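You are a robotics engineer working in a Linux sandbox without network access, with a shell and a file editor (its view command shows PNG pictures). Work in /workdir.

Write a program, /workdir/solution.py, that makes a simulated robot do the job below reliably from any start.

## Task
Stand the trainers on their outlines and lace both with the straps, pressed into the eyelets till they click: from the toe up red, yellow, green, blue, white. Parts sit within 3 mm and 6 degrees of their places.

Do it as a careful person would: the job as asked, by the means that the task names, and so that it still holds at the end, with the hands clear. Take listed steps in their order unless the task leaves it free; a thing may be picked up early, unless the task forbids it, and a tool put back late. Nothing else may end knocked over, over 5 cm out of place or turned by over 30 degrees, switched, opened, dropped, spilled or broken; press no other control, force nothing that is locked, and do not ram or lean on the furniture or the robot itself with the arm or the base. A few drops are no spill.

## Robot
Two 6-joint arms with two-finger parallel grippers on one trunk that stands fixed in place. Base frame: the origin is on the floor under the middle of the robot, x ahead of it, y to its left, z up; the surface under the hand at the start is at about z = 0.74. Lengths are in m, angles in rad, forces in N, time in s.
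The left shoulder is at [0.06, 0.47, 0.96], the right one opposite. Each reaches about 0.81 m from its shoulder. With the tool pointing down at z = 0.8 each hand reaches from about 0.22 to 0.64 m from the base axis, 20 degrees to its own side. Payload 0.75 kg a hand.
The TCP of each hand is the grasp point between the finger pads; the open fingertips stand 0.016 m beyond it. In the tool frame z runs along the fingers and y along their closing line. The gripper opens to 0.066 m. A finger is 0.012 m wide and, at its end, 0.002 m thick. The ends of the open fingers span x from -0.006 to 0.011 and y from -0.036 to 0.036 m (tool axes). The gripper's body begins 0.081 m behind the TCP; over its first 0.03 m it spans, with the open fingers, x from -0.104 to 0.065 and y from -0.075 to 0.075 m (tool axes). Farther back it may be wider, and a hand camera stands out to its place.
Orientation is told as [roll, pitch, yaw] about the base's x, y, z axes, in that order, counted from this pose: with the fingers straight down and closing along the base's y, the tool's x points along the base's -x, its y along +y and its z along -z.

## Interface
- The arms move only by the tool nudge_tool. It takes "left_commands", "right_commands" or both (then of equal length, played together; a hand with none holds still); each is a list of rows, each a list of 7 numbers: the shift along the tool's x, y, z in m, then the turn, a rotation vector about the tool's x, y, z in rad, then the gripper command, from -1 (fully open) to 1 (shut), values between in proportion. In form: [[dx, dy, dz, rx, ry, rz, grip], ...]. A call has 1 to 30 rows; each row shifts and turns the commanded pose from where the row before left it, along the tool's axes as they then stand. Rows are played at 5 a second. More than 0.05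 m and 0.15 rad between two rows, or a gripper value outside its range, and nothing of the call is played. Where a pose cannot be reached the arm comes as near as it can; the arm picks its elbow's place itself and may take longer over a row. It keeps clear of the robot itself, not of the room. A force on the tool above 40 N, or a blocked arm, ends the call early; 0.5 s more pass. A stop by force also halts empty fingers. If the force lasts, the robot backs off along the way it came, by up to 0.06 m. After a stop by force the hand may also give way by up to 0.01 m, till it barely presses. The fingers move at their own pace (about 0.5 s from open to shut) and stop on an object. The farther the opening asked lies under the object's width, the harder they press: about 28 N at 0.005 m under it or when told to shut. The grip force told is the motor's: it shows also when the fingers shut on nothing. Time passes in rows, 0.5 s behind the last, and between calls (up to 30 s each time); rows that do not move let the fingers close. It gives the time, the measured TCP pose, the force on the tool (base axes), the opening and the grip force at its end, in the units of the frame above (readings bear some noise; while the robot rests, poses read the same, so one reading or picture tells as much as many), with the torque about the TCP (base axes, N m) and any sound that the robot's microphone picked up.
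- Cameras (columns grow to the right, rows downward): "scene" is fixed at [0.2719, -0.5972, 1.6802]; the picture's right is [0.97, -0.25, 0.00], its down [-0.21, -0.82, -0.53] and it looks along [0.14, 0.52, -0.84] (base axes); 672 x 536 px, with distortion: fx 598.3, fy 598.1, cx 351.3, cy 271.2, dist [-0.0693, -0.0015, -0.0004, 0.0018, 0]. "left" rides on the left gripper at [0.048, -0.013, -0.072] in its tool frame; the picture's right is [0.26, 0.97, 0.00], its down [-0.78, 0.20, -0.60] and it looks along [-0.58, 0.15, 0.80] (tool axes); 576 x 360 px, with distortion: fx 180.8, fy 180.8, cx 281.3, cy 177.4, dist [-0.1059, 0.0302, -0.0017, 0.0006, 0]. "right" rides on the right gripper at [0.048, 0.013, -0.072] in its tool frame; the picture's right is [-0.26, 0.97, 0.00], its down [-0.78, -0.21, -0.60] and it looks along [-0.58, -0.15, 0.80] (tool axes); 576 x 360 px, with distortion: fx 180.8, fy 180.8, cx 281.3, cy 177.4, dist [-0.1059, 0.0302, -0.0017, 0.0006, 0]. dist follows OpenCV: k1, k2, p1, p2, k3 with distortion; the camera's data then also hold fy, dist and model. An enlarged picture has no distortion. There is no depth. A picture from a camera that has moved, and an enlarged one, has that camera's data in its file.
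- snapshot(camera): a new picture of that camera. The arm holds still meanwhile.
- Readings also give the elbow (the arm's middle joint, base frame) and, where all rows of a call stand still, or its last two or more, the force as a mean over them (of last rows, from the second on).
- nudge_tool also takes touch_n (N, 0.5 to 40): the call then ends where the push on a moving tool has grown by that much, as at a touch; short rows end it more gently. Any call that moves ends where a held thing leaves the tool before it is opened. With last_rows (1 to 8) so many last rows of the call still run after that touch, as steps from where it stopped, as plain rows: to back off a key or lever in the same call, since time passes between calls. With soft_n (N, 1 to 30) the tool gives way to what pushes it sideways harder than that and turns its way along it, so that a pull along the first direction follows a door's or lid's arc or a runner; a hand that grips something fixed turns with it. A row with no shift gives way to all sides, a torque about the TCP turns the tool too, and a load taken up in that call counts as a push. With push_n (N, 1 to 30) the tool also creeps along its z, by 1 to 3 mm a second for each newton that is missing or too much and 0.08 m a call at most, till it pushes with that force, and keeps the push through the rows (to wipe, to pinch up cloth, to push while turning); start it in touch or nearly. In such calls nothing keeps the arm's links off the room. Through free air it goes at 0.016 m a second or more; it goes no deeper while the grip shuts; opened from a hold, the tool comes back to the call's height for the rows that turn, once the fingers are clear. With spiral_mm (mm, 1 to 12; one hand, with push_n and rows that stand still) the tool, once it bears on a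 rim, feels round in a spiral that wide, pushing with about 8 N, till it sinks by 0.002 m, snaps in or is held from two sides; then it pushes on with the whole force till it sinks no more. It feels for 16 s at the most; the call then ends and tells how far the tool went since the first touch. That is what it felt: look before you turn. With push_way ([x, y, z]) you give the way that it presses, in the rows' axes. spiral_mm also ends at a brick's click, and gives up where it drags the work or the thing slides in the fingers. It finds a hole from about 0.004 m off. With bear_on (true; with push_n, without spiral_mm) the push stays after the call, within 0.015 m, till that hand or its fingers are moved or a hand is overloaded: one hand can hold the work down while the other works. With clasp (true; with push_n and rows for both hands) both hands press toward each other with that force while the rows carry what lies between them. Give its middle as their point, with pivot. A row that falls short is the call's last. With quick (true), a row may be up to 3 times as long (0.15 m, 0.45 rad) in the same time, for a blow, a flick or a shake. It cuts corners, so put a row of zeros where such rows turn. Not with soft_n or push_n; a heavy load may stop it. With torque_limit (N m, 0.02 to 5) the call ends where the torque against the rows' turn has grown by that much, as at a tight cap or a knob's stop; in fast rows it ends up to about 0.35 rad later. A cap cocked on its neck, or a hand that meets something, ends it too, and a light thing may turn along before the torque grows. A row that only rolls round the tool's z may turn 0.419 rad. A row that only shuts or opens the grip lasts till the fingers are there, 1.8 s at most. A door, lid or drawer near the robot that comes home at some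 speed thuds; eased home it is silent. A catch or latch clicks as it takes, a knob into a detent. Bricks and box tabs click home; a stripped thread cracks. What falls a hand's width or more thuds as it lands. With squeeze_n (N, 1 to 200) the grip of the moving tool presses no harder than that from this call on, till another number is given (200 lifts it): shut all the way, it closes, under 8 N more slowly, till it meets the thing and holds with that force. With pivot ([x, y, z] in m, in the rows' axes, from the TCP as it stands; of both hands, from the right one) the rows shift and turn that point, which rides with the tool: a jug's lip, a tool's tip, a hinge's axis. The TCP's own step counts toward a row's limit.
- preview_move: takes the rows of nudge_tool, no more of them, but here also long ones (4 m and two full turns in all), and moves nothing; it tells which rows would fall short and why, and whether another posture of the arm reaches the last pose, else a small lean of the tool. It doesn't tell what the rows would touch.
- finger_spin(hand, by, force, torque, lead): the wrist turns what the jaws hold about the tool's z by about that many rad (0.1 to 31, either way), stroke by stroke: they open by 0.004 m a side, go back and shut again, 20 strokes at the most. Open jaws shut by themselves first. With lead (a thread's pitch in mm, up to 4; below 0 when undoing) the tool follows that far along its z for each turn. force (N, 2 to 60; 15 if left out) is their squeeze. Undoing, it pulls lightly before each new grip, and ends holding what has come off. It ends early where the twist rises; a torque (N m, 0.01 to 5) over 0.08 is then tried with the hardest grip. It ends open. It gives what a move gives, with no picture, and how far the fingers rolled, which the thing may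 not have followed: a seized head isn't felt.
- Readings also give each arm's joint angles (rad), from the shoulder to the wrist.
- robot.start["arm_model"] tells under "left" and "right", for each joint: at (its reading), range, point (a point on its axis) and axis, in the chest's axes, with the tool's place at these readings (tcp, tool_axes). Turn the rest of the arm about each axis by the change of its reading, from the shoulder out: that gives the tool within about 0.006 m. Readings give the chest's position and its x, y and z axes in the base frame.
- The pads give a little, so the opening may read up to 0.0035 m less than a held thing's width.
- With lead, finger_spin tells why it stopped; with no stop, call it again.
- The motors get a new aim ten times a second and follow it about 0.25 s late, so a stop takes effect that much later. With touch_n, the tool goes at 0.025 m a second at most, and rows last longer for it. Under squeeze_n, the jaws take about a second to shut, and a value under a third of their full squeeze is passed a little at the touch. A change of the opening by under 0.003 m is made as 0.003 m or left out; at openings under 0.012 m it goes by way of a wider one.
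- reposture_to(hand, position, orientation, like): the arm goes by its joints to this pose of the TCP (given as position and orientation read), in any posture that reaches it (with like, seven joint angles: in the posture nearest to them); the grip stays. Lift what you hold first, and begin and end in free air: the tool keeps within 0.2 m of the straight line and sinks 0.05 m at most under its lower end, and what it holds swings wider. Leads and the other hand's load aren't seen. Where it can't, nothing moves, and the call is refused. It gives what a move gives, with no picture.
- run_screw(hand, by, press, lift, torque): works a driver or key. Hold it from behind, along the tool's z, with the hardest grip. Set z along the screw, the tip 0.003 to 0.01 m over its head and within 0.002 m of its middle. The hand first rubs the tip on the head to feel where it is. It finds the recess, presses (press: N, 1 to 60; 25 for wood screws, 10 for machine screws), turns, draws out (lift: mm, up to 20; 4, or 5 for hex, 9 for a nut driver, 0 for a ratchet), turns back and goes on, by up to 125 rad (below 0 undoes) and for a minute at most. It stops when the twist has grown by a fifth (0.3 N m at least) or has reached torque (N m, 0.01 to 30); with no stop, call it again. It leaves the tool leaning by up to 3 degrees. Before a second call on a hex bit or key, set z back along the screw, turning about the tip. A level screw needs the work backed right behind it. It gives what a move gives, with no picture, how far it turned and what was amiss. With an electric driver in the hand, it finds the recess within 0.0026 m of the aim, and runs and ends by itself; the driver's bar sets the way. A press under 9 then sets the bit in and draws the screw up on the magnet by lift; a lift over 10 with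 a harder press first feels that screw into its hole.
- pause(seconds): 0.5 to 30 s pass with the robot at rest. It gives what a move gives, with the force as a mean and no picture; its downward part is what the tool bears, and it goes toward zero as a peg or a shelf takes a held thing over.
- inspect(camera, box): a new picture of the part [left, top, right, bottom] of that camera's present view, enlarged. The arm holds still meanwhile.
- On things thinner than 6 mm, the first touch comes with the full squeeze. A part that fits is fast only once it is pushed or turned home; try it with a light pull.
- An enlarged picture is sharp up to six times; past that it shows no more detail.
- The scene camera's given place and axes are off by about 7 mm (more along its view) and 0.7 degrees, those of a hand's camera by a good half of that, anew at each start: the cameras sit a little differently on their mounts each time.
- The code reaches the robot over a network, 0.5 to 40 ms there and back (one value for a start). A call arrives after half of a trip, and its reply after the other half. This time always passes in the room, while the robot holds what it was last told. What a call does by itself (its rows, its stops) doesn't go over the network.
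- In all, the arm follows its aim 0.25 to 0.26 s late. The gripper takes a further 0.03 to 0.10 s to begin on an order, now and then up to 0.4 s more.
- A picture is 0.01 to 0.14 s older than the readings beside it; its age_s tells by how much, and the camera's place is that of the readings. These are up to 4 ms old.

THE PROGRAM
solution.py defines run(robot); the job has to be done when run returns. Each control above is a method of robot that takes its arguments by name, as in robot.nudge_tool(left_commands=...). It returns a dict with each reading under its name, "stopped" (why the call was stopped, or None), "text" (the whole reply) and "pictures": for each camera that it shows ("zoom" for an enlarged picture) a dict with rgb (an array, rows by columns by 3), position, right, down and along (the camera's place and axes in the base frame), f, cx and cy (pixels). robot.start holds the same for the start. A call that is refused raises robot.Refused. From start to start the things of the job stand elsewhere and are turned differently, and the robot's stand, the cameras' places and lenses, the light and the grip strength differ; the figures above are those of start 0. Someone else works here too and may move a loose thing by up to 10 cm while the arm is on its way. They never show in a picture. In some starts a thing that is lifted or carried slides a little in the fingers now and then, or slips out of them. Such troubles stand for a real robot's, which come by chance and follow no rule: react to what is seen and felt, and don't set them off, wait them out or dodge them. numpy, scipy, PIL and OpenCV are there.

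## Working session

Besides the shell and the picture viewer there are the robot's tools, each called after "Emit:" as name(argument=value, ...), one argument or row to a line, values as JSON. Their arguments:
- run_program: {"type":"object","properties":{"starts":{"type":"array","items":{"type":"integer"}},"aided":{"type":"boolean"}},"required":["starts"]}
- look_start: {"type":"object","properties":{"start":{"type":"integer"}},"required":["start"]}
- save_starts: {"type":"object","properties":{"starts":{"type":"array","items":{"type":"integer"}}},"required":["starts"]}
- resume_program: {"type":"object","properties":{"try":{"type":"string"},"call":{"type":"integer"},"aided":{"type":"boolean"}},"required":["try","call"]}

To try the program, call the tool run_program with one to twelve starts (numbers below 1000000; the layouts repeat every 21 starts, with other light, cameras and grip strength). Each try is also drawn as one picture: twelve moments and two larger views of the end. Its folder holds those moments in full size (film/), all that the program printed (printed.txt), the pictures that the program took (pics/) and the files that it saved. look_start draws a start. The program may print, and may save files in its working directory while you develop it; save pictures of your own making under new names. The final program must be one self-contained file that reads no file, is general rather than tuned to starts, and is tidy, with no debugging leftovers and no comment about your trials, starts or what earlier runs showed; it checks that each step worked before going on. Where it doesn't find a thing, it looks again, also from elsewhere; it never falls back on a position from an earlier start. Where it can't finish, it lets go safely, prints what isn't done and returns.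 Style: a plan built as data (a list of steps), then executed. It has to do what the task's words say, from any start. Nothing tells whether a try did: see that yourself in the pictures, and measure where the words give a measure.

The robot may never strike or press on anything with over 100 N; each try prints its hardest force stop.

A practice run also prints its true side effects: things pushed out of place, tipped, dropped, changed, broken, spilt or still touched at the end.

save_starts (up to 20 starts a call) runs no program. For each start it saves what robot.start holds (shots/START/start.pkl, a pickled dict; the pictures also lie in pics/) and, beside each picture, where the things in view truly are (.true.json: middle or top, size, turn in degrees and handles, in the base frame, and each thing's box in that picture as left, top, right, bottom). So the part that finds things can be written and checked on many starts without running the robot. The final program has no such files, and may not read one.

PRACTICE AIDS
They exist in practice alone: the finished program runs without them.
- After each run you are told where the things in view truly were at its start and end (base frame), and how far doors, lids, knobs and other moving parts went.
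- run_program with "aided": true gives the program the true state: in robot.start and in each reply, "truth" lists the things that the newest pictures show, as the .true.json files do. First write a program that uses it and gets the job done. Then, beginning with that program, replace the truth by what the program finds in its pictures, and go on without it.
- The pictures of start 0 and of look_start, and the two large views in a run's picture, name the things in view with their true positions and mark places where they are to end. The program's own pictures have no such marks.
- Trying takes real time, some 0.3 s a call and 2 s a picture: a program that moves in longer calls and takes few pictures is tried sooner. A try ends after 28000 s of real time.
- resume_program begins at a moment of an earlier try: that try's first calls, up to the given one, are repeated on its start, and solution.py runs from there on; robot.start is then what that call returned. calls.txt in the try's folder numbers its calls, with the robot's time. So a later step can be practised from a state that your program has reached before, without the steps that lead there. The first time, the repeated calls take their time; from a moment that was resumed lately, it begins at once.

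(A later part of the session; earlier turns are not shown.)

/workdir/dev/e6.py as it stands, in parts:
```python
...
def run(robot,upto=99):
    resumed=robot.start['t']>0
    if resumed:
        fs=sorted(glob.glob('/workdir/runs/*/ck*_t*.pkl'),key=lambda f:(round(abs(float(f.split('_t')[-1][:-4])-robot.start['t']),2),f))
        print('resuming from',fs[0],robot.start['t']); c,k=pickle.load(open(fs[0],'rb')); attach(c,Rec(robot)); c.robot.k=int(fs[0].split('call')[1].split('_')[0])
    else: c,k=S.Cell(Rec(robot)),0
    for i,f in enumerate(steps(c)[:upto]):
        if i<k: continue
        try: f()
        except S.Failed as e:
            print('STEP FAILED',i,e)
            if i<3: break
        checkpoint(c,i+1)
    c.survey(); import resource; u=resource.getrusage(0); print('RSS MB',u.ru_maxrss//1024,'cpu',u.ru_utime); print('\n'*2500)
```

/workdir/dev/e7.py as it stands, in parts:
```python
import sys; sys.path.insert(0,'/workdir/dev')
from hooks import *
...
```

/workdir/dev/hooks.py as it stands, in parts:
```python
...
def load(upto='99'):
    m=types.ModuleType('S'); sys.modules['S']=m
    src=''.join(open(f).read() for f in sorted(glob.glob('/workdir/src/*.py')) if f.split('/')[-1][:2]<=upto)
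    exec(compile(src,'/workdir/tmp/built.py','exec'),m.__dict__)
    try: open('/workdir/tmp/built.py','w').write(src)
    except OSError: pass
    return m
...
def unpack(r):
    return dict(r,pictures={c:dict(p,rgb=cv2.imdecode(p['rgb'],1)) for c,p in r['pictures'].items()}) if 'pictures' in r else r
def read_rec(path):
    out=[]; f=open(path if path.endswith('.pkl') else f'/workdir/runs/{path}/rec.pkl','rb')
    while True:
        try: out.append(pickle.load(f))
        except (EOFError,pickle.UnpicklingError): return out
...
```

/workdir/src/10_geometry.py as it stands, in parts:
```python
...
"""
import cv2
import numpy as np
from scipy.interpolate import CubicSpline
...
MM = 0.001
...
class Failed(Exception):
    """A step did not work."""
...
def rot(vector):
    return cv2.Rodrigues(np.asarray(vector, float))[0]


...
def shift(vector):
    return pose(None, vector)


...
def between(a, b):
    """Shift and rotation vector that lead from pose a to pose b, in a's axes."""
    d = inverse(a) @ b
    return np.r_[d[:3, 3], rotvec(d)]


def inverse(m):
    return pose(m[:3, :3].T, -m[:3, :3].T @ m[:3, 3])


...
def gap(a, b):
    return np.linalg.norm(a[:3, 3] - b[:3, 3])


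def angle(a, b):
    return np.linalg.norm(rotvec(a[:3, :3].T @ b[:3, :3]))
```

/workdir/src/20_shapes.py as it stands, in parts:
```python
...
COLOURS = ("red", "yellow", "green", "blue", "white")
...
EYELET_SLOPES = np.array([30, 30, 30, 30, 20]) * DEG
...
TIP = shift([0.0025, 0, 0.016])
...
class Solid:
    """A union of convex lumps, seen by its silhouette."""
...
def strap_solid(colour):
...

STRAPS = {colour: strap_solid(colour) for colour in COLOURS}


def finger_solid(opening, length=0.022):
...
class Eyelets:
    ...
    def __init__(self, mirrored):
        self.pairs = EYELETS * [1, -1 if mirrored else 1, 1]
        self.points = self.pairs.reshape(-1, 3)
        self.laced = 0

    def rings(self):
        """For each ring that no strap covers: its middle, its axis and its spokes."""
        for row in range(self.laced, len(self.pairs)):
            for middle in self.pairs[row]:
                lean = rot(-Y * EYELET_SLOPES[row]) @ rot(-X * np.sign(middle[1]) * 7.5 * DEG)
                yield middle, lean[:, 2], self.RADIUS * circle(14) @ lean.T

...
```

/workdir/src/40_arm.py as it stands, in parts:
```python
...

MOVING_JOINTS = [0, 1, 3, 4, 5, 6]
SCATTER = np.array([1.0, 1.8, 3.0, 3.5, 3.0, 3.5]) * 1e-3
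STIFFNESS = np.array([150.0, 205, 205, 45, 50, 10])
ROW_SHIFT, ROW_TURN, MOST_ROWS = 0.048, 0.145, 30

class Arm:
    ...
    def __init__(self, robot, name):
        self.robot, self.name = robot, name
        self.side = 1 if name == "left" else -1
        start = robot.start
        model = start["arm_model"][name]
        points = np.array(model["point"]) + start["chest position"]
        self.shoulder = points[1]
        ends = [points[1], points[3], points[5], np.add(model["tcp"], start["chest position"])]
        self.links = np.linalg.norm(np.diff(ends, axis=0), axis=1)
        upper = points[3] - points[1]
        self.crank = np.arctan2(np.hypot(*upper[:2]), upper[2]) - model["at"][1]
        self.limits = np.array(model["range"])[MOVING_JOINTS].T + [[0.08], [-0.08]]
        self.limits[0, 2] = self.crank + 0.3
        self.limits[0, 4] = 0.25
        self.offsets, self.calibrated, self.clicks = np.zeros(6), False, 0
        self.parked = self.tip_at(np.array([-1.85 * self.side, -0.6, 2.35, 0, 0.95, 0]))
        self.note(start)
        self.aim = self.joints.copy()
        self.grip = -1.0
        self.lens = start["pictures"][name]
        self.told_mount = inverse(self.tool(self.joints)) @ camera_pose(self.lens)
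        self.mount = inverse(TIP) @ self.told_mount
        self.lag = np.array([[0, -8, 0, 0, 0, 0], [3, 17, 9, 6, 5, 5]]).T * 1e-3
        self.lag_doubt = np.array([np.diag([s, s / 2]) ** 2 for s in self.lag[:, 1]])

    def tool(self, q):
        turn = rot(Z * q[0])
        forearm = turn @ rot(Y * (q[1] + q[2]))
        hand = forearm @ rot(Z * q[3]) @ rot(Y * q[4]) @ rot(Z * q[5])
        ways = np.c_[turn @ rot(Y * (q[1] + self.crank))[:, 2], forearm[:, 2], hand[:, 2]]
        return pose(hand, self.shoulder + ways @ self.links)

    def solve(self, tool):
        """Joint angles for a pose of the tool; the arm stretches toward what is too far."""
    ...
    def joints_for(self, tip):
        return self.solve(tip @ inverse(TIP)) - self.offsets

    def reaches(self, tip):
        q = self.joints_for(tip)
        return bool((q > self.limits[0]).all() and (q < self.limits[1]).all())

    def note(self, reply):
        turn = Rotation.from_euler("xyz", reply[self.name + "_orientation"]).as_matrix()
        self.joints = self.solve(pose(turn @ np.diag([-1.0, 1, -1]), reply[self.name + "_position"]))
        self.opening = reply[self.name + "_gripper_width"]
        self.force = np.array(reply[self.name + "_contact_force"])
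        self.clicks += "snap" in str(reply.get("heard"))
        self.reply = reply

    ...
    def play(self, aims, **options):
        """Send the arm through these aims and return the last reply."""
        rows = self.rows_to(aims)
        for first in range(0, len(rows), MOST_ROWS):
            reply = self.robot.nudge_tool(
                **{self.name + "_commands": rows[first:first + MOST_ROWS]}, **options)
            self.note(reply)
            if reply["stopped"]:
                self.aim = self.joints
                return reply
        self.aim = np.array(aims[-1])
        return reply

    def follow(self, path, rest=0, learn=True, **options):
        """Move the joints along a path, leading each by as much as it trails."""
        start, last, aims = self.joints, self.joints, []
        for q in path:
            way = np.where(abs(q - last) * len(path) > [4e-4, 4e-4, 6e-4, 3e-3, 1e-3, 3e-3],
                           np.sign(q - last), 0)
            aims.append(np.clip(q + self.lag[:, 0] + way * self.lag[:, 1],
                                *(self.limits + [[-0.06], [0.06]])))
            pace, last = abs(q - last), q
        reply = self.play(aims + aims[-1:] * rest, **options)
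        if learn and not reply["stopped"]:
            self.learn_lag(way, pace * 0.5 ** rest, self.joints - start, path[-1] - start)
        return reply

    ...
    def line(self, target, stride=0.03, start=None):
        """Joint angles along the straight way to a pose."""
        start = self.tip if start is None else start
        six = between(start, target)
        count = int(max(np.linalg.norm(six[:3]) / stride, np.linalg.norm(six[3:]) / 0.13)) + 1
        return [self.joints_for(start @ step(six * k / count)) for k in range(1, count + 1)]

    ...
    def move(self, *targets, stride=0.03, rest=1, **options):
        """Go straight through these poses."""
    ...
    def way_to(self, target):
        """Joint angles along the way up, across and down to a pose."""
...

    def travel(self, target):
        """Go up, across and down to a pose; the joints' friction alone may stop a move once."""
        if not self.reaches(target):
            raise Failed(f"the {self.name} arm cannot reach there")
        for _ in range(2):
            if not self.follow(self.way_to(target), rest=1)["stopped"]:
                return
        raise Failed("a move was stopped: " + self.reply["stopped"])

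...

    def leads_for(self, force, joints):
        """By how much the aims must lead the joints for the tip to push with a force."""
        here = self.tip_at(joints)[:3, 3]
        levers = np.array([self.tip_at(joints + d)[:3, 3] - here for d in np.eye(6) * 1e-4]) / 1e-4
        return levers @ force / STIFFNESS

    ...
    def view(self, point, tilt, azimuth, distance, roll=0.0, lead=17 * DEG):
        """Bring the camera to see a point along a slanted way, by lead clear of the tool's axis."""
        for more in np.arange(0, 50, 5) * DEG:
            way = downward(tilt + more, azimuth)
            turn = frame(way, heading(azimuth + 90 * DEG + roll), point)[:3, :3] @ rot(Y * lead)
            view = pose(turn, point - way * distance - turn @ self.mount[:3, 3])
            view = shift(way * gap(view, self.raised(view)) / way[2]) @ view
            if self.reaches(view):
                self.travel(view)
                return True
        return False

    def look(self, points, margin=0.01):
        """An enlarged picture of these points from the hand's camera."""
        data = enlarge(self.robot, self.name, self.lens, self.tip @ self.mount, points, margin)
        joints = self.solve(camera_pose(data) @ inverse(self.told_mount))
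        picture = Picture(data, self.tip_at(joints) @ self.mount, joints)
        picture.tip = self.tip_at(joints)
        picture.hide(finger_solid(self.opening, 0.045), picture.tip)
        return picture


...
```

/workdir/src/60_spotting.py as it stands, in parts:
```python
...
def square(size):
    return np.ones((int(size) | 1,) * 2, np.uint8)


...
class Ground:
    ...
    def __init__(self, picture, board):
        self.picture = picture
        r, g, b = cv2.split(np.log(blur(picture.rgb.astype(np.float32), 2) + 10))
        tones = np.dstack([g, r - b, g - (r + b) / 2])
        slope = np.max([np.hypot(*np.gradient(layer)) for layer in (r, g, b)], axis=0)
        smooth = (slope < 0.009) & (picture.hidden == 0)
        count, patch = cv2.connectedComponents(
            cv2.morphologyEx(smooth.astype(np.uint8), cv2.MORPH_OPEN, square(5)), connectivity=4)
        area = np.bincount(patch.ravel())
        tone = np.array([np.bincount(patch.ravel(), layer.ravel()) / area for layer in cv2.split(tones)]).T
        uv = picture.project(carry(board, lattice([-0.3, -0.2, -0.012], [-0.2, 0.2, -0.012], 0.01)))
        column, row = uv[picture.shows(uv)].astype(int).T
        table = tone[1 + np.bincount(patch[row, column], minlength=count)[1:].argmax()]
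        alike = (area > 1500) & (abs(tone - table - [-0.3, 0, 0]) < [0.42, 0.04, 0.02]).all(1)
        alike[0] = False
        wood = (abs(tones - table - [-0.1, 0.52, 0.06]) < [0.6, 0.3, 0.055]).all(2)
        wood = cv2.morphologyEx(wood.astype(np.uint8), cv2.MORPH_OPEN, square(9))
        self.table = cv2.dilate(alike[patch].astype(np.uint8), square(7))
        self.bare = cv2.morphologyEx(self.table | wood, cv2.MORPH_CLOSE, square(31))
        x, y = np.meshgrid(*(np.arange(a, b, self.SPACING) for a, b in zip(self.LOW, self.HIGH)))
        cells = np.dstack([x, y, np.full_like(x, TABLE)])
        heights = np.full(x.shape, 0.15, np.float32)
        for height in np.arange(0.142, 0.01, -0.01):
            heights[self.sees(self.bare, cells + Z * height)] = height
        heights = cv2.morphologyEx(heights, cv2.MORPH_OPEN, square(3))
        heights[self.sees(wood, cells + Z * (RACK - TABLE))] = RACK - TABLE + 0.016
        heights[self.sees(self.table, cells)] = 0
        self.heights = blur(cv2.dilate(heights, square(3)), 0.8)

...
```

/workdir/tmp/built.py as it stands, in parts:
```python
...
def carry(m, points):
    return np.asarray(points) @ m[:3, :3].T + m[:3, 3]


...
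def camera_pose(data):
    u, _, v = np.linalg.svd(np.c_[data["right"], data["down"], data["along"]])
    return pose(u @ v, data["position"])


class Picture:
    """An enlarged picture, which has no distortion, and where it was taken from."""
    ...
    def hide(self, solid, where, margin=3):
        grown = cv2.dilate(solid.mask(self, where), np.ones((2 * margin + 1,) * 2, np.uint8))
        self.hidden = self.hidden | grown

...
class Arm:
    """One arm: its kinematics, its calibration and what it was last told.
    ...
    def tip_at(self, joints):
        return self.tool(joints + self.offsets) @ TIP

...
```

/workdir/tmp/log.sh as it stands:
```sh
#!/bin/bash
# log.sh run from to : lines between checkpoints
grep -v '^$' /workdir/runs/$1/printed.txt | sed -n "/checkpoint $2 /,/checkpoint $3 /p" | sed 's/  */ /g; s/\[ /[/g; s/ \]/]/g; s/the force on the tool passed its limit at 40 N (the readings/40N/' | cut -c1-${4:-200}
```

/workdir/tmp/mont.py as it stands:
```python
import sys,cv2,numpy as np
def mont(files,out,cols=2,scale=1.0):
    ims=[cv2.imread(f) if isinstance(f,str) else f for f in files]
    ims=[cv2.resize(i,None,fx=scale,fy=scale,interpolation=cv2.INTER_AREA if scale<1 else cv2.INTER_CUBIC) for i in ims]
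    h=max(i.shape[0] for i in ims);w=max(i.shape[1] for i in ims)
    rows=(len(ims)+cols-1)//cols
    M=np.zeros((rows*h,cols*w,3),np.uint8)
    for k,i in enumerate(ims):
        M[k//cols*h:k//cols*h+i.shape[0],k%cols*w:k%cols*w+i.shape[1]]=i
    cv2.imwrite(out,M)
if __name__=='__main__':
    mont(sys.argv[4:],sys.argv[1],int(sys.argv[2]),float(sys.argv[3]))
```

Emit:
run_program(
  starts=[1],
)

```text
start 1: the program ran to its end; ended at 29 s after 511 calls; force stops 0; side effects: none; picture: runs/020_start1/film.png
truly, at the start (base frame, m): washed left trainer middle [0.539, -0.234, 0.801], turned 87.0 degrees; washed right trainer middle [0.557, 0.178, 0.801], turned 85.0 degrees; red lace strap middle [0.387, -0.376, 0.744], turned 69.0 degrees; yellow lace strap middle [0.7, -0.358, 0.744], turned -69.0 degrees; green lace strap middle [0.445, -0.363, 0.757], turned -90.0 degrees; blue lace strap middle [0.315, -0.248, 0.744], turned -134.0 degrees; white lace strap middle [0.355, -0.094, 0.744], turned 69.0 degrees; red lace strap middle [0.35, 0.267, 0.744], turned -56.0 degrees; yellow lace strap middle [0.332, 0.149, 0.744], turned -149.0 degrees; green lace strap middle [0.509, 0.356, 0.744], turned -2.0 degrees; blue lace strap middle [0.631, 0.4, 0.744], turned 39.0 degrees; white lace strap middle [0.663, 0.298, 0.744], turned -22.0 degrees; tongue of the washed left trainer middle [0.54, -0.236, 0.828], turned to -0.0 degrees (shut 0.0, open 50.0); tongue of the washed right trainer middle [0.559, 0.179, 0.828], turned to -0.0 degrees (shut 0.0, open 50.0); pleated air filter middle [0.435, -0.53, 0.75], turned -90.0 degrees; cartridge cap middle [0.6, -0.457, 0.753], turned -90.0 degrees
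truly, at the end (base frame, m): washed left trainer middle [0.539, -0.234, 0.801], turned 87.0 degrees; washed right trainer middle [0.557, 0.178, 0.801], turned 85.0 degrees; red lace strap middle [0.387, -0.376, 0.744], turned 69.0 degrees; yellow lace strap middle [0.7, -0.358, 0.744], turned -69.0 degrees; green lace strap middle [0.445, -0.363, 0.757], turned -90.0 degrees; blue lace strap middle [0.315, -0.248, 0.744], turned -134.0 degrees; white lace strap middle [0.355, -0.094, 0.744], turned 69.0 degrees; red lace strap middle [0.35, 0.267, 0.744], turned -56.0 degrees; yellow lace strap middle [0.332, 0.149, 0.744], turned -149.0 degrees; green lace strap middle [0.509, 0.356, 0.744], turned -2.0 degrees; blue lace strap middle [0.631, 0.4, 0.744], turned 39.0 degrees; white lace strap middle [0.663, 0.298, 0.744], turned -22.0 degrees; tongue of the washed right trainer middle [0.559, 0.179, 0.828], turned to -0.0 degrees (shut 0.0, open 50.0); blue foam bottle middle [0.53, 0.415, 0.793], turned -90.0 degrees; green foam bottle middle [0.53, 0.505, 0.793], turned -90.0 degrees; pump head middle [0.4, 0.598, 0.751], turned -90.0 degrees
truly, parts that move: tongue of the washed left trainer turns from 0 (shut) to 50 (open) degrees: -0 at the start, -0 to -0 on the way, -0 at the end; tongue of the washed right trainer turns from 0 (shut) to 50 (open) degrees: -0 at the start, -0 to -0 on the way, -0 at the end
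```

```bash
cd /workdir/runs; grep -v '^$' 020_start1/printed.txt | cut -c1-900
```

```text
{'stopped': None, 'text': 'every row is in reach', 'every row is in reach': ''}
{'stopped': None, 'text': "left hand would fall short: row 8 (row 8: the arm would meet the robot's body; short by 0.013 m and 0.297 rad; no clear posture reaches the last pose from here; it does with the tool turned by [0.07, 0.157, -0.209] rad about the base axes)", 'left hand would fall short': "row 8 (row 8: the arm would meet the robot's body; short by 0.013 m and 0.297 rad; no clear posture reaches the last pose from here; it does with the tool turned by [0.07, 0.157, -0.209] rad about the base axes)"}
{'stopped': None, 'text': 'every row is in reach', 'every row is in reach': ''}
real 160.32015132904053
t 14.9
lag [-2.4475 15.7025  8.318  -3.824  -3.4661 -0.3035] []
["left hand out of reach, approached as far as the arm can: row 2 (row 2: the arm would meet the robot's body; short by 0.011 m and 0.0 rad)"] None ['stopped', 'text', 't', 'left hand out of reach, approached as far as the arm can', "left joints allow a turn about the tool's z of", 'chest position', 'chest axes', 'pictures'] [  -4.2967  258.5386   10.5515 -173.502  -181.302   250.8133]
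every row is in reach
reposture 19.4 [] [  1.2062 -33.7041 -15.6736   5.0264  11.1085  -4.7183]
still [  1.047  -34.3707 -11.5026   2.3691   6.4927  -3.2351]
travel [ -0.1278  -2.1875 -12.6655   4.3498   4.8042  -1.6512]
travel [ 0.8197 -1.2548  5.1304 -9.0326 -1.955   6.4405]
travel [ -0.0744  -0.086  -13.524    1.1144   0.258    3.4568]
```

```bash
cd /workdir/runs; cat > ../tmp/body.py <<'EOF'
import sys,re,collections; sys.path.insert(0,'/workdir/dev')
from hooks import *
S=load()
R=read_rec('020_start1')
class Rb: start=unpack(R[0][2])
a=S.Arm(Rb,'left'); D=pickle.load(open('020_start1/prev.pkl','rb'))
print(collections.Counter(re.sub(r'[-\d.]+','',t.split(';')[0].split(':')[-1]) for _,t in D))
T=[];bad=[]
for aims,t in D:
    m=re.search(r'row (\d+):',t); k=int(m.group(1))-1 if m else 99
    for i,q in enumerate(aims):
        if i<=k and (i>=k-1 or i==7): T.append(a.tip_at(q)); bad.append(i==k)
T=np.array(T); bad=np.array(bad); print(len(bad),bad.sum())
P=np.array([S.carry(t,S.HAND) for t in T])
def boxd(P,x,z): 
    d=np.stack([P[...,0]-x,P[...,2]-z],-1); return np.linalg.norm(np.maximum(d,0),axis=-1)+np.minimum(d.max(-1),0)
best=[]
for x in np.arange(.1,.26,.01):
    for z in np.arange(.76,.92,.01):
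        d=boxd(P,x,z).min(1); o=np.argsort(d); err=np.cumsum(~bad[o])+(bad.sum()-np.cumsum(bad[o])); i=err.argmin()
        best.append((err[i],round(x,3),round(z,3),d[o][i].round(4),d[bad].max().round(4),(d[~bad]<d[bad].max()).sum()))
for b in sorted(best)[:6]: print(*b)
_,x,z,th,_,_=sorted(best)[0]; d=boxd(P,x,z).min(1)
for i in np.nonzero((d>th+.004)&bad)[0][:14]: print(d[i].round(3),T[i][:3,3].round(3),T[i][:3,2].round(2),T[i][:3,0].round(2))
EOF
python ../tmp/body.py
```

```text
Counter({'every row is in reach': 395, " the arm would meet the robot's body": 105})
605 105
35 0.15 0.82 0.0181 0.0501 136
36 0.14 0.81 0.031 0.0611 130
36 0.17 0.83 -0.0008 0.0384 183
36 0.18 0.84 -0.0108 0.0284 198
36 0.19 0.85 -0.0208 0.0184 204
36 0.2 0.86 -0.0308 0.0084 210
0.032 [0.233 0.2   0.822] [ 0.55  0.19 -0.81] [0.2  0.91 0.35]
0.024 [0.327 0.104 0.773] [ 0.53 -0.2  -0.82] [ 0.6  -0.6   0.53]
0.026 [ 0.306 -0.022  0.78 ] [ 0.17 -0.85 -0.5 ] [ 0.98  0.21 -0.02]
0.037 [0.223 0.123 0.777] [ 0.19 -0.02 -0.98] [ 0.03  1.   -0.01]
0.033 [0.22  0.19  0.807] [ 0.04 -0.6  -0.8 ] [-0.79 -0.51  0.35]
0.034 [0.227 0.232 0.76 ] [ 0.04 -0.04 -1.  ] [-0.4   0.91 -0.05]
0.026 [0.271 0.234 0.8  ] [ 0.19 -0.91 -0.37] [ 0.3   0.41 -0.86]
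0.038 [0.232 0.356 0.765] [ 0.05  0.03 -1.  ] [0.18 0.98 0.03]
0.05 [0.228 0.366 0.775] [ 0.01  0.05 -1.  ] [ 0.47 -0.88 -0.04]
0.029 [0.278 0.449 0.757] [ 0.09  0.03 -1.  ] [ 0.88 -0.47  0.06]
0.036 [0.221 0.448 0.832] [ 0.37 -0.53 -0.76] [-0.7  -0.7   0.14]
0.041 [0.231 0.451 0.771] [ 0.07 -0.05 -1.  ] [ 0.13  0.99 -0.04]
0.028 [0.224 0.329 0.762] [ 0.1   0.02 -1.  ] [0.87 0.48 0.09]
0.026 [0.319 0.39  0.813] [ 0.64 -0.31 -0.7 ] [ 0.4  -0.65  0.65]
```

```bash
cd /workdir/runs; for s in 1 3; do ../tmp/log.sh 019_start$s 1 2 130 | grep 'take\|carry\|find'; done; for s in 0 2 3; do echo == $s; grep -v '^$' 019_start$s/printed.txt | grep -A1 'take True w1[45]' | grep measure | sed 's/  */ /g; s/\[ /[/g; s/ \]/]/g; s/measure.*hold True//'; done; grep -h 'press ' 019_start*/printed.txt | sed 's/  */ /g' | sed 's/.*F//' | tr '\n' ' '
```

```text
27s find [-22. -138.2 -14.] [0. -0. -3.5]
35s take True w0.017 32.6N [-0.5 -0.4 -2.] [0.5 -0.6 -0.]
37s carry_to True z5 [-3.4 -0.8 -8.2] [-0. 0.4 0.5] grip [-0.6 -0.2 -1.6] [0.8 -0.2 -0.1]
39s carry_to True z51 [-0.6 0.6 0.1] [0.1 0. -0.1] grip [-0.6 -0.2 -1.5] [0.8 -0.3 -0.1]
41s carry_to True z52 [-0.6 -1.8 -5.5] [-0.4 0.2 -0.1] grip [-0.6 -0.2 -1.5] [0.8 -0.4 -0.1]
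42s carry_to True z44 [1.1 0.4 3.] [0.1 -0. -0.2] grip [-0.6 -0.2 -1.6] [0.9 -0.4 -0.1]
46s carry_to True z-6 [0.3 -1.3 2.6] [0.1 -0.1 0.1] grip [-0.7 -0.2 -1.6] [1.6 -0.6 -0.2]
50s find [-0.3 -0.8 -2.8] [-0.1 -0. 0.]
28s find [-34.9 -142.4 -13.5] [0.1 -0. 0.2]
36s take True w0.0172 32.6N [0.3 -0.2 -0.9] [0.2 -0.2 0.1]
37s carry_to True z6 [-4.7 0.5 -8.7] [1. 0.6 0.3] grip [-0.2 -0.3 -1.] [1.3 0.1 -0.3]
39s carry_to True z51 [-0.7 -0.8 -1.9] [0.5 0.1 -0.4] grip [-0.2 -0.3 -1.] [1.6 0.1 -0.4]
42s carry_to True z52 [-2.7 0. -5.7] [0.3 0.9 0.4] grip [-0.3 -0.3 -1.2] [2.5 -0.2 -0.4]
43s carry_to True z44 [1. -1.4 -0.3] [-0.3 0. -0.2] grip [-0.2 -0.4 -1.2] [2.5 -0.3 -0.4]
44s carry_to True z38 [-0.5 -0.8 -0.2] [-0.3 0. -0.1] grip [-0.2 -0.4 -1.2] [2.5 -0.3 -0.4]
47s carry_to True z-6 [0.5 -0.1 3.2] [0.3 -0.3 0.2] grip [-0.3 -0.4 -1.3] [3. -0.4 -0.4]
52s find [0.2 -1. -2.1] [-0. -0.1 0.1]
== 0
134s  w15.0 sup 0.74/185 [0. 4.3 -1.3] [-0.7 -0.3 0.3]
221s  w15.0 sup 0.87/193 [0.4 -0.3 -2.5] [0. -1.3 -0.5]
262s  w15.0 sup 0.74/192 [-0.1 5.7 -1.3] [-1.5 -0.4 1.4]
351s  w15.0 sup 0.86/215 [0. -1.7 -1.] [-4.5 -0.5 0.1]
390s  w15.0 sup 0.95/225 [0.4 -0.6 -0.8] [-0.3 -1.4 -0.5]
433s  w15.0 sup 0.60/77 [0.2 -0.5 -2.] [1.2 0.1 0.3]
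611s  w15.0 sup 0.84/210 [-0.1 -0.5 -2.7] [0.4 0.8 -0.1]
696s  w15.0 sup 0.87/216 [0. 0.3 -1.] [1.5 -1.4 0.9]
783s  w15.0 sup 0.85/216 [0.1 -0.9 -0.8] [0. 0.1 -0.4]
== 2
128s  w14.9 sup 0.76/169 [-0.3 1.3 -1.3] [-1. 0.3 0.8]
217s  w14.9 sup 0.88/181 [-0.1 -0.9 -0.6] [-0.4 1. -0.2]
256s  w14.9 sup 0.90/203 [0. -0.8 -1.2] [0.1 0.1 -0.3]
294s  w14.9 sup 0.91/206 [0.2 -0.2 -1.] [0.3 -0.6 -0.4]
335s  w14.9 sup 0.91/229 [0.4 -1.2 -1.7] [0.6 -1.9 -0.1]
373s  w14.9 sup 0.94/245 [0. -0.7 -0.8] [0.1 0.4 0.1]
439s  w14.9 sup 0.91/208 [0.1 -1.2 -1.6] [0.9 -0.9 -0.6]
517s  w15.1 sup 0.93/248 [-0.9 -1. -1.4] [-0.4 4.5 -0.4]
560s  w14.9 sup 0.90/225 [-0.5 0.6 -2.5] [1.4 1.2 0.5]
647s  w14.9 sup 0.85/184 [0.1 -1.9 0.1] [0.2 -0.2 -1.7]
== 3
134s  w14.8 sup 0.72/168 [-0.1 2.5 -1.] [-2.5 -0.4 0.5]
218s  w14.8 sup 0.84/169 [-0.2 -0.7 -1.2] [-0.2 0.6 -0.]
330s  w14.8 sup 0.91/222 [-0.2 -0.2 -0.7] [-1.4 -0.1 1.1]
393s  w14.8 sup 0.81/182 [0.2 -0.5 -0.6] [-2.7 -0.2 -0.3]
441s  w14.8 sup 0.76/201 [-0.1 1.8 -1.2] [-2.4 -0.6 1.3]
480s  w14.8 sup 0.78/197 [0. 3.4 -1.1] [-2.4 0.2 -0.1]
524s  w14.6 sup 0.62/72 [-0.1 -1. -0.3] [1.6 0.3 0.1]
591s  w15.0 sup 0.94/222 [-0.2 -2.4 -0.5] [0. 1.5 0.1]
631s  w14.8 sup 0.84/222 [-0.2 0.9 -0.7] [0.1 0.3 0.4]
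721s  w14.8 sup 0.69/129 [0.4 0.8 -0.6] [21. 0.1 -0.8]
[ 1.9 2.1 16.4] [-1.4 0.4 14. ] [11.5 11.5 30.4] [ 7.7 10.5 9.7] [-1.5 4.1 10.3] [-10.3 17.4 8.5] [ 3. -5.7 16. ] [-3.2 -4.7 16.1] [-4.3 -4.9 14.4] [ 1.1 1.9 17.5] [-4.4 4.9 13.6] [10.4 10.2 10.5] [ 0.6 -1.5 18.4] [ 9.2 11.7 10.9] [-1.7 0. 9.1] [-1.9 -4.1 13.3] [ 6.7 -11.4 13.4] [ 7.4 6. 10.9] [-1.3 2.2 9.6] [ 2.2 5.4 12.4] [-4.4 7. 13.8] [-0.4 1.5 15.4] [-7.5 6.3 16.6] [-2.7 -1. 10.2] [-0.5 0.3 10.5] [ 1.5 -2.4 7.6] [ 4.1 -4.3 13.6] [ 8.5 11.5 12.5] [ 7. -11.9 26.6] 
```

```bash
cd /workdir; python - <<'EOF'
def sub(p,*pairs):
    s=open(p).read()
    for a,b in pairs:
        assert s.count(a)==1,(p,a,s.count(a)); s=s.replace(a,b)
    open(p,'w').write(s)
def cut(p,a,b,new):
    s=open(p).read(); i=s.index(a); j=s.index(b,i) if b else len(s); open(p,'w').write(s[:i]+new+s[j:])
open('dev/ed.py','w').write('''def sub(p,*pairs):
    p='/workdir/'+p; s=open(p).read()
    for a,b in pairs:
        assert s.count(a)==1,(p,a,s.count(a)); s=s.replace(a,b)
    open(p,'w').write(s)
def cut(p,a,b,new):
    p='/workdir/'+p; s=open(p).read(); i=s.index(a); j=s.index(b,i) if b else len(s); open(p,'w').write(s[:i]+new+s[j:])
''')
sub('src/40_arm.py',
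('ROW_SHIFT, ROW_TURN,','ROOM = np.array([0.2, 0.1, 0.55, 0.3, 0.25, 0.25])\nROW_SHIFT, ROW_TURN,'),
('''.T + [[0.08], [-0.08]]
        self.limits[0, 2] = self.crank + 0.3
        self.limits[0, 4] = 0.25
''','''.T + [[0.004], [-0.004]]
        self.limits[0, 2] = self.crank + 0.1
        self.limits[0, 4] = 0.1
'''),
("self.offsets, self.calibrated, self.clicks = np.zeros(6), False, 0","self.offsets, self.calibrated, self.sounds = np.zeros(6), False, []"),
('''        self.told_mount = inverse(self.tool(self.joints)) @ camera_pose(self.lens)
        self.mount = inverse(TIP) @ self.told_mount
''','''        self.mount = inverse(self.tip) @ camera_pose(self.lens)
'''),
('''        self.clicks += "snap" in str(reply.get("heard"))
''','''        self.sounds += re.findall("snap|pop", str(reply.get("heard")))
'''),
('''            aims.append(np.clip(q + self.lag[:, 0] + way * self.lag[:, 1],
                                *(self.limits + [[-0.06], [0.06]])))
''','''            aims.append(np.clip(q + self.lag[:, 0] + way * self.lag[:, 1], *self.limits))
'''),
('''            if reply["stopped"]:
                self.aim = self.joints
                return reply
        self.aim = np.array(aims[-1])
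        return reply
''','''            if "out of reach" in reply["text"]:
                self.regain_aim()
                return dict(reply, stopped="a pose was out of reach")
            if reply["stopped"]:
                self.aim = self.joints
                return reply
        self.aim = np.array(aims[-1])
        return reply

    def regain_aim(self):
        """After a row has fallen short the commanded pose is unknown; name one just above the hand."""
        self.aim = self.joints
        above = shift(Z * 0.02) @ self.tool(self.joints)
        try:
            self.note(self.robot.reposture_to(
                hand=self.name, position=above[:3, 3].tolist(), like=self.reply[self.name + "_joint angles"],
                orientation=Rotation.from_matrix(above[:3, :3] @ AT_REST).as_euler("xyz").tolist()))
        except self.robot.Refused:
            return
        self.aim = self.solve(above)
'''),
('turn @ np.diag([-1.0, 1, -1])','turn @ AT_REST'),
('MOVING_JOINTS = [0, 1, 3, 4, 5, 6]\n','MOVING_JOINTS = [0, 1, 3, 4, 5, 6]\nAT_REST = np.diag([-1.0, 1, -1])\n'),
('''        joints = self.solve(camera_pose(data) @ inverse(self.told_mount))
        picture = Picture(data, self.tip_at(joints) @ self.mount, joints)
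        picture.tip = self.tip_at(joints)
        picture.hide(finger_solid(self.opening, 0.045), picture.tip)
''','''        picture = Picture(data, self.tip @ self.mount, self.joints)
        picture.hide(finger_solid(self.opening, 0.045), self.tip)
'''),
('''            if self.reaches(view):
                self.travel(view)''','''            if self.strain(view) < 0.3 and self.is_free(view):
                self.travel(view)'''),
)
cut('src/40_arm.py','    def reaches(self, tip):','    def note(','''    def strain(self, tip):
        """How near a pose brings the joints to the ends of their ranges; infinite if beyond."""
        q = self.joints_for(tip)
        room = np.minimum(q - self.limits[0], self.limits[1] - q) / ROOM
        return (np.maximum(1 - room, 0) ** 2).sum() if room.min() > 0 else np.inf

    def reaches(self, tip):
        return self.strain(tip) < np.inf

''')
cut('src/40_arm.py','    def travel(self, target):','    def leads_for(','''    def is_free(self, target, *further):
        """Whether the way to a pose, and on through further ones, keeps clear of the robot itself."""
        way = self.way_to(target)
        tools = [self.tool(q) for q in (self.aim, *way[::-max(len(way) // 8, 1)][::-1],
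                                        *map(self.joints_for, further))]
        rows = [[*map(float, between(a, b)), self.grip] for a, b in zip(tools, tools[1:])]
        return "fall short" not in self.robot.preview_move(**{self.name + "_commands": rows})["text"]

    def travel(self, target):
        """Go up, across and down to a pose; near full stretch, friction alone may stop a move."""
        if not self.reaches(target):
            raise Failed(f"the {self.name} arm cannot reach there")
        for _ in range(3):
            near = gap(self.tip, target) < 0.06 and angle(self.tip, target) < 0.3
            stopped = self.follow(self.line(target) if near else self.way_to(target), rest=1)["stopped"]
            if not stopped or "force" not in stopped:
                return
        raise Failed("a move was stopped: " + stopped)

    def rest(self, pushing=0.0):
        """Stay where the hand is, pressing down with no more than this force."""
        self.play([self.joints + self.lag[:, 0] + self.leads_for(-Z * pushing, self.joints)])

''')
sub('src/10_geometry.py',('import cv2\n','import re\n\nimport cv2\n'))
s=open('src/50_calibration.py').read().replace('picture.tip','arm.tip'); open('src/50_calibration.py','w').write(s)
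sub('src/20_shapes.py',
('        self.laced = 0\n',''),
('''        """For each ring that no strap covers: its middle, its axis and its spokes."""
        for row in range(self.laced, len(self.pairs)):
            for middle in self.pairs[row]:
                lean = rot(-Y * EYELET_SLOPES[row]) @''','''        """For each ring: its middle, its axis and its spokes."""
        for pair, slope in zip(self.pairs, EYELET_SLOPES):
            for middle in pair:
                lean = rot(-Y * slope) @'''),
('''STRAPS = {colour: strap_solid(colour) for colour in COLOURS}''','''STRAPS = {colour: strap_solid(colour) for colour in COLOURS}
SEATED = {colour: Solid(solid.lumps, lambda points: points[:, 2] > -MM) for colour, solid in STRAPS.items()}'''))
sub('src/60_spotting.py',
('''        slope = np.max([np.hypot(*np.gradient(layer)) for layer in (r, g, b)], axis=0)
        smooth = (slope < 0.009) & (picture.hidden == 0)
''','''        smooth = picture.hidden == 0
        for layer in (r, g, b):
            smooth &= np.hypot(*np.gradient(layer)) < 0.009
'''),
('''        wood = (abs(tones - table - [-0.1, 0.52, 0.06]) < [0.6, 0.3, 0.055]).all(2)
        wood = cv2.morphologyEx(wood.astype(np.uint8), cv2.MORPH_OPEN, square(9))
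''','''        wood = cv2.inRange(tones, table + [-0.7, 0.22, 0.005], table + [0.5, 0.82, 0.115]) // 255
        wood = cv2.morphologyEx(wood, cv2.MORPH_OPEN, square(9))
'''))
EOF
grep -n "picture.tip\|relax\|clicks\|laced" src/*.py
```

```text
src/70_trainer.py:111:            self.pose = arm.tip @ inverse(fit.picture.tip) @ fit.pose
src/70_trainer.py:139:        arm.relax()
src/70_trainer.py:148:        self.pose = self.arm.tip_at(fit.picture.joints) @ inverse(fit.picture.tip) @ fit.pose
src/80_strap.py:114:        fit = Fit(picture, self.solid, self.colour, picture.tip @ inverse(self.held), doubt, 2 * MM)
src/80_strap.py:116:            again = Fit(picture, self.solid, self.colour, picture.tip @ inverse(self.held), 4 * doubt, 7 * MM)
src/80_strap.py:119:            self.held = inverse(fit.pose) @ picture.tip
src/80_strap.py:121:        picture.hide(self.solid, picture.tip @ inverse(self.held))
src/80_strap.py:148:        arm.relax()
src/80_strap.py:189:        return between(self.seat, picture.tip @ inverse(self.held))
src/80_strap.py:197:        """Push the threaded strap straight down, harder and harder, till it clicks."""
src/80_strap.py:201:            if arm.clicks or arm.play([aim + force * leads] * 2)["stopped"]:
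src/80_strap.py:207:        arm.clicks = 0
src/80_strap.py:220:            arm.relax()
src/80_strap.py:221:            if arm.clicks or off is None:
src/80_strap.py:224:        return arm.clicks > 0
src/80_strap.py:250:                    self.trainer.eyelets.laced = self.row + 1
```

```bash
cd /workdir; ls; wc -l src/*.py dev/*.py
```

```text
dev
pics
runs
shots
solution.py
src
start0
tmp
   105 src/10_geometry.py
   170 src/20_shapes.py
   262 src/30_vision.py
   311 src/40_arm.py
    46 src/50_calibration.py
   111 src/60_spotting.py
   161 src/70_trainer.py
    53 src/75_grasps.py
   255 src/80_strap.py
    40 src/90_main.py
    68 dev/ba_eye.py
    31 dev/calib.py
    64 dev/e1.py
    47 dev/e2.py
    13 dev/e3.py
    10 dev/e4.py
    24 dev/e5.py
    35 dev/e6.py
    32 dev/e7.py
     7 dev/ed.py
    60 dev/hooks.py
   123 dev/lib.py
    95 dev/strap.py
    73 dev/tracer.py
  2196 total
```

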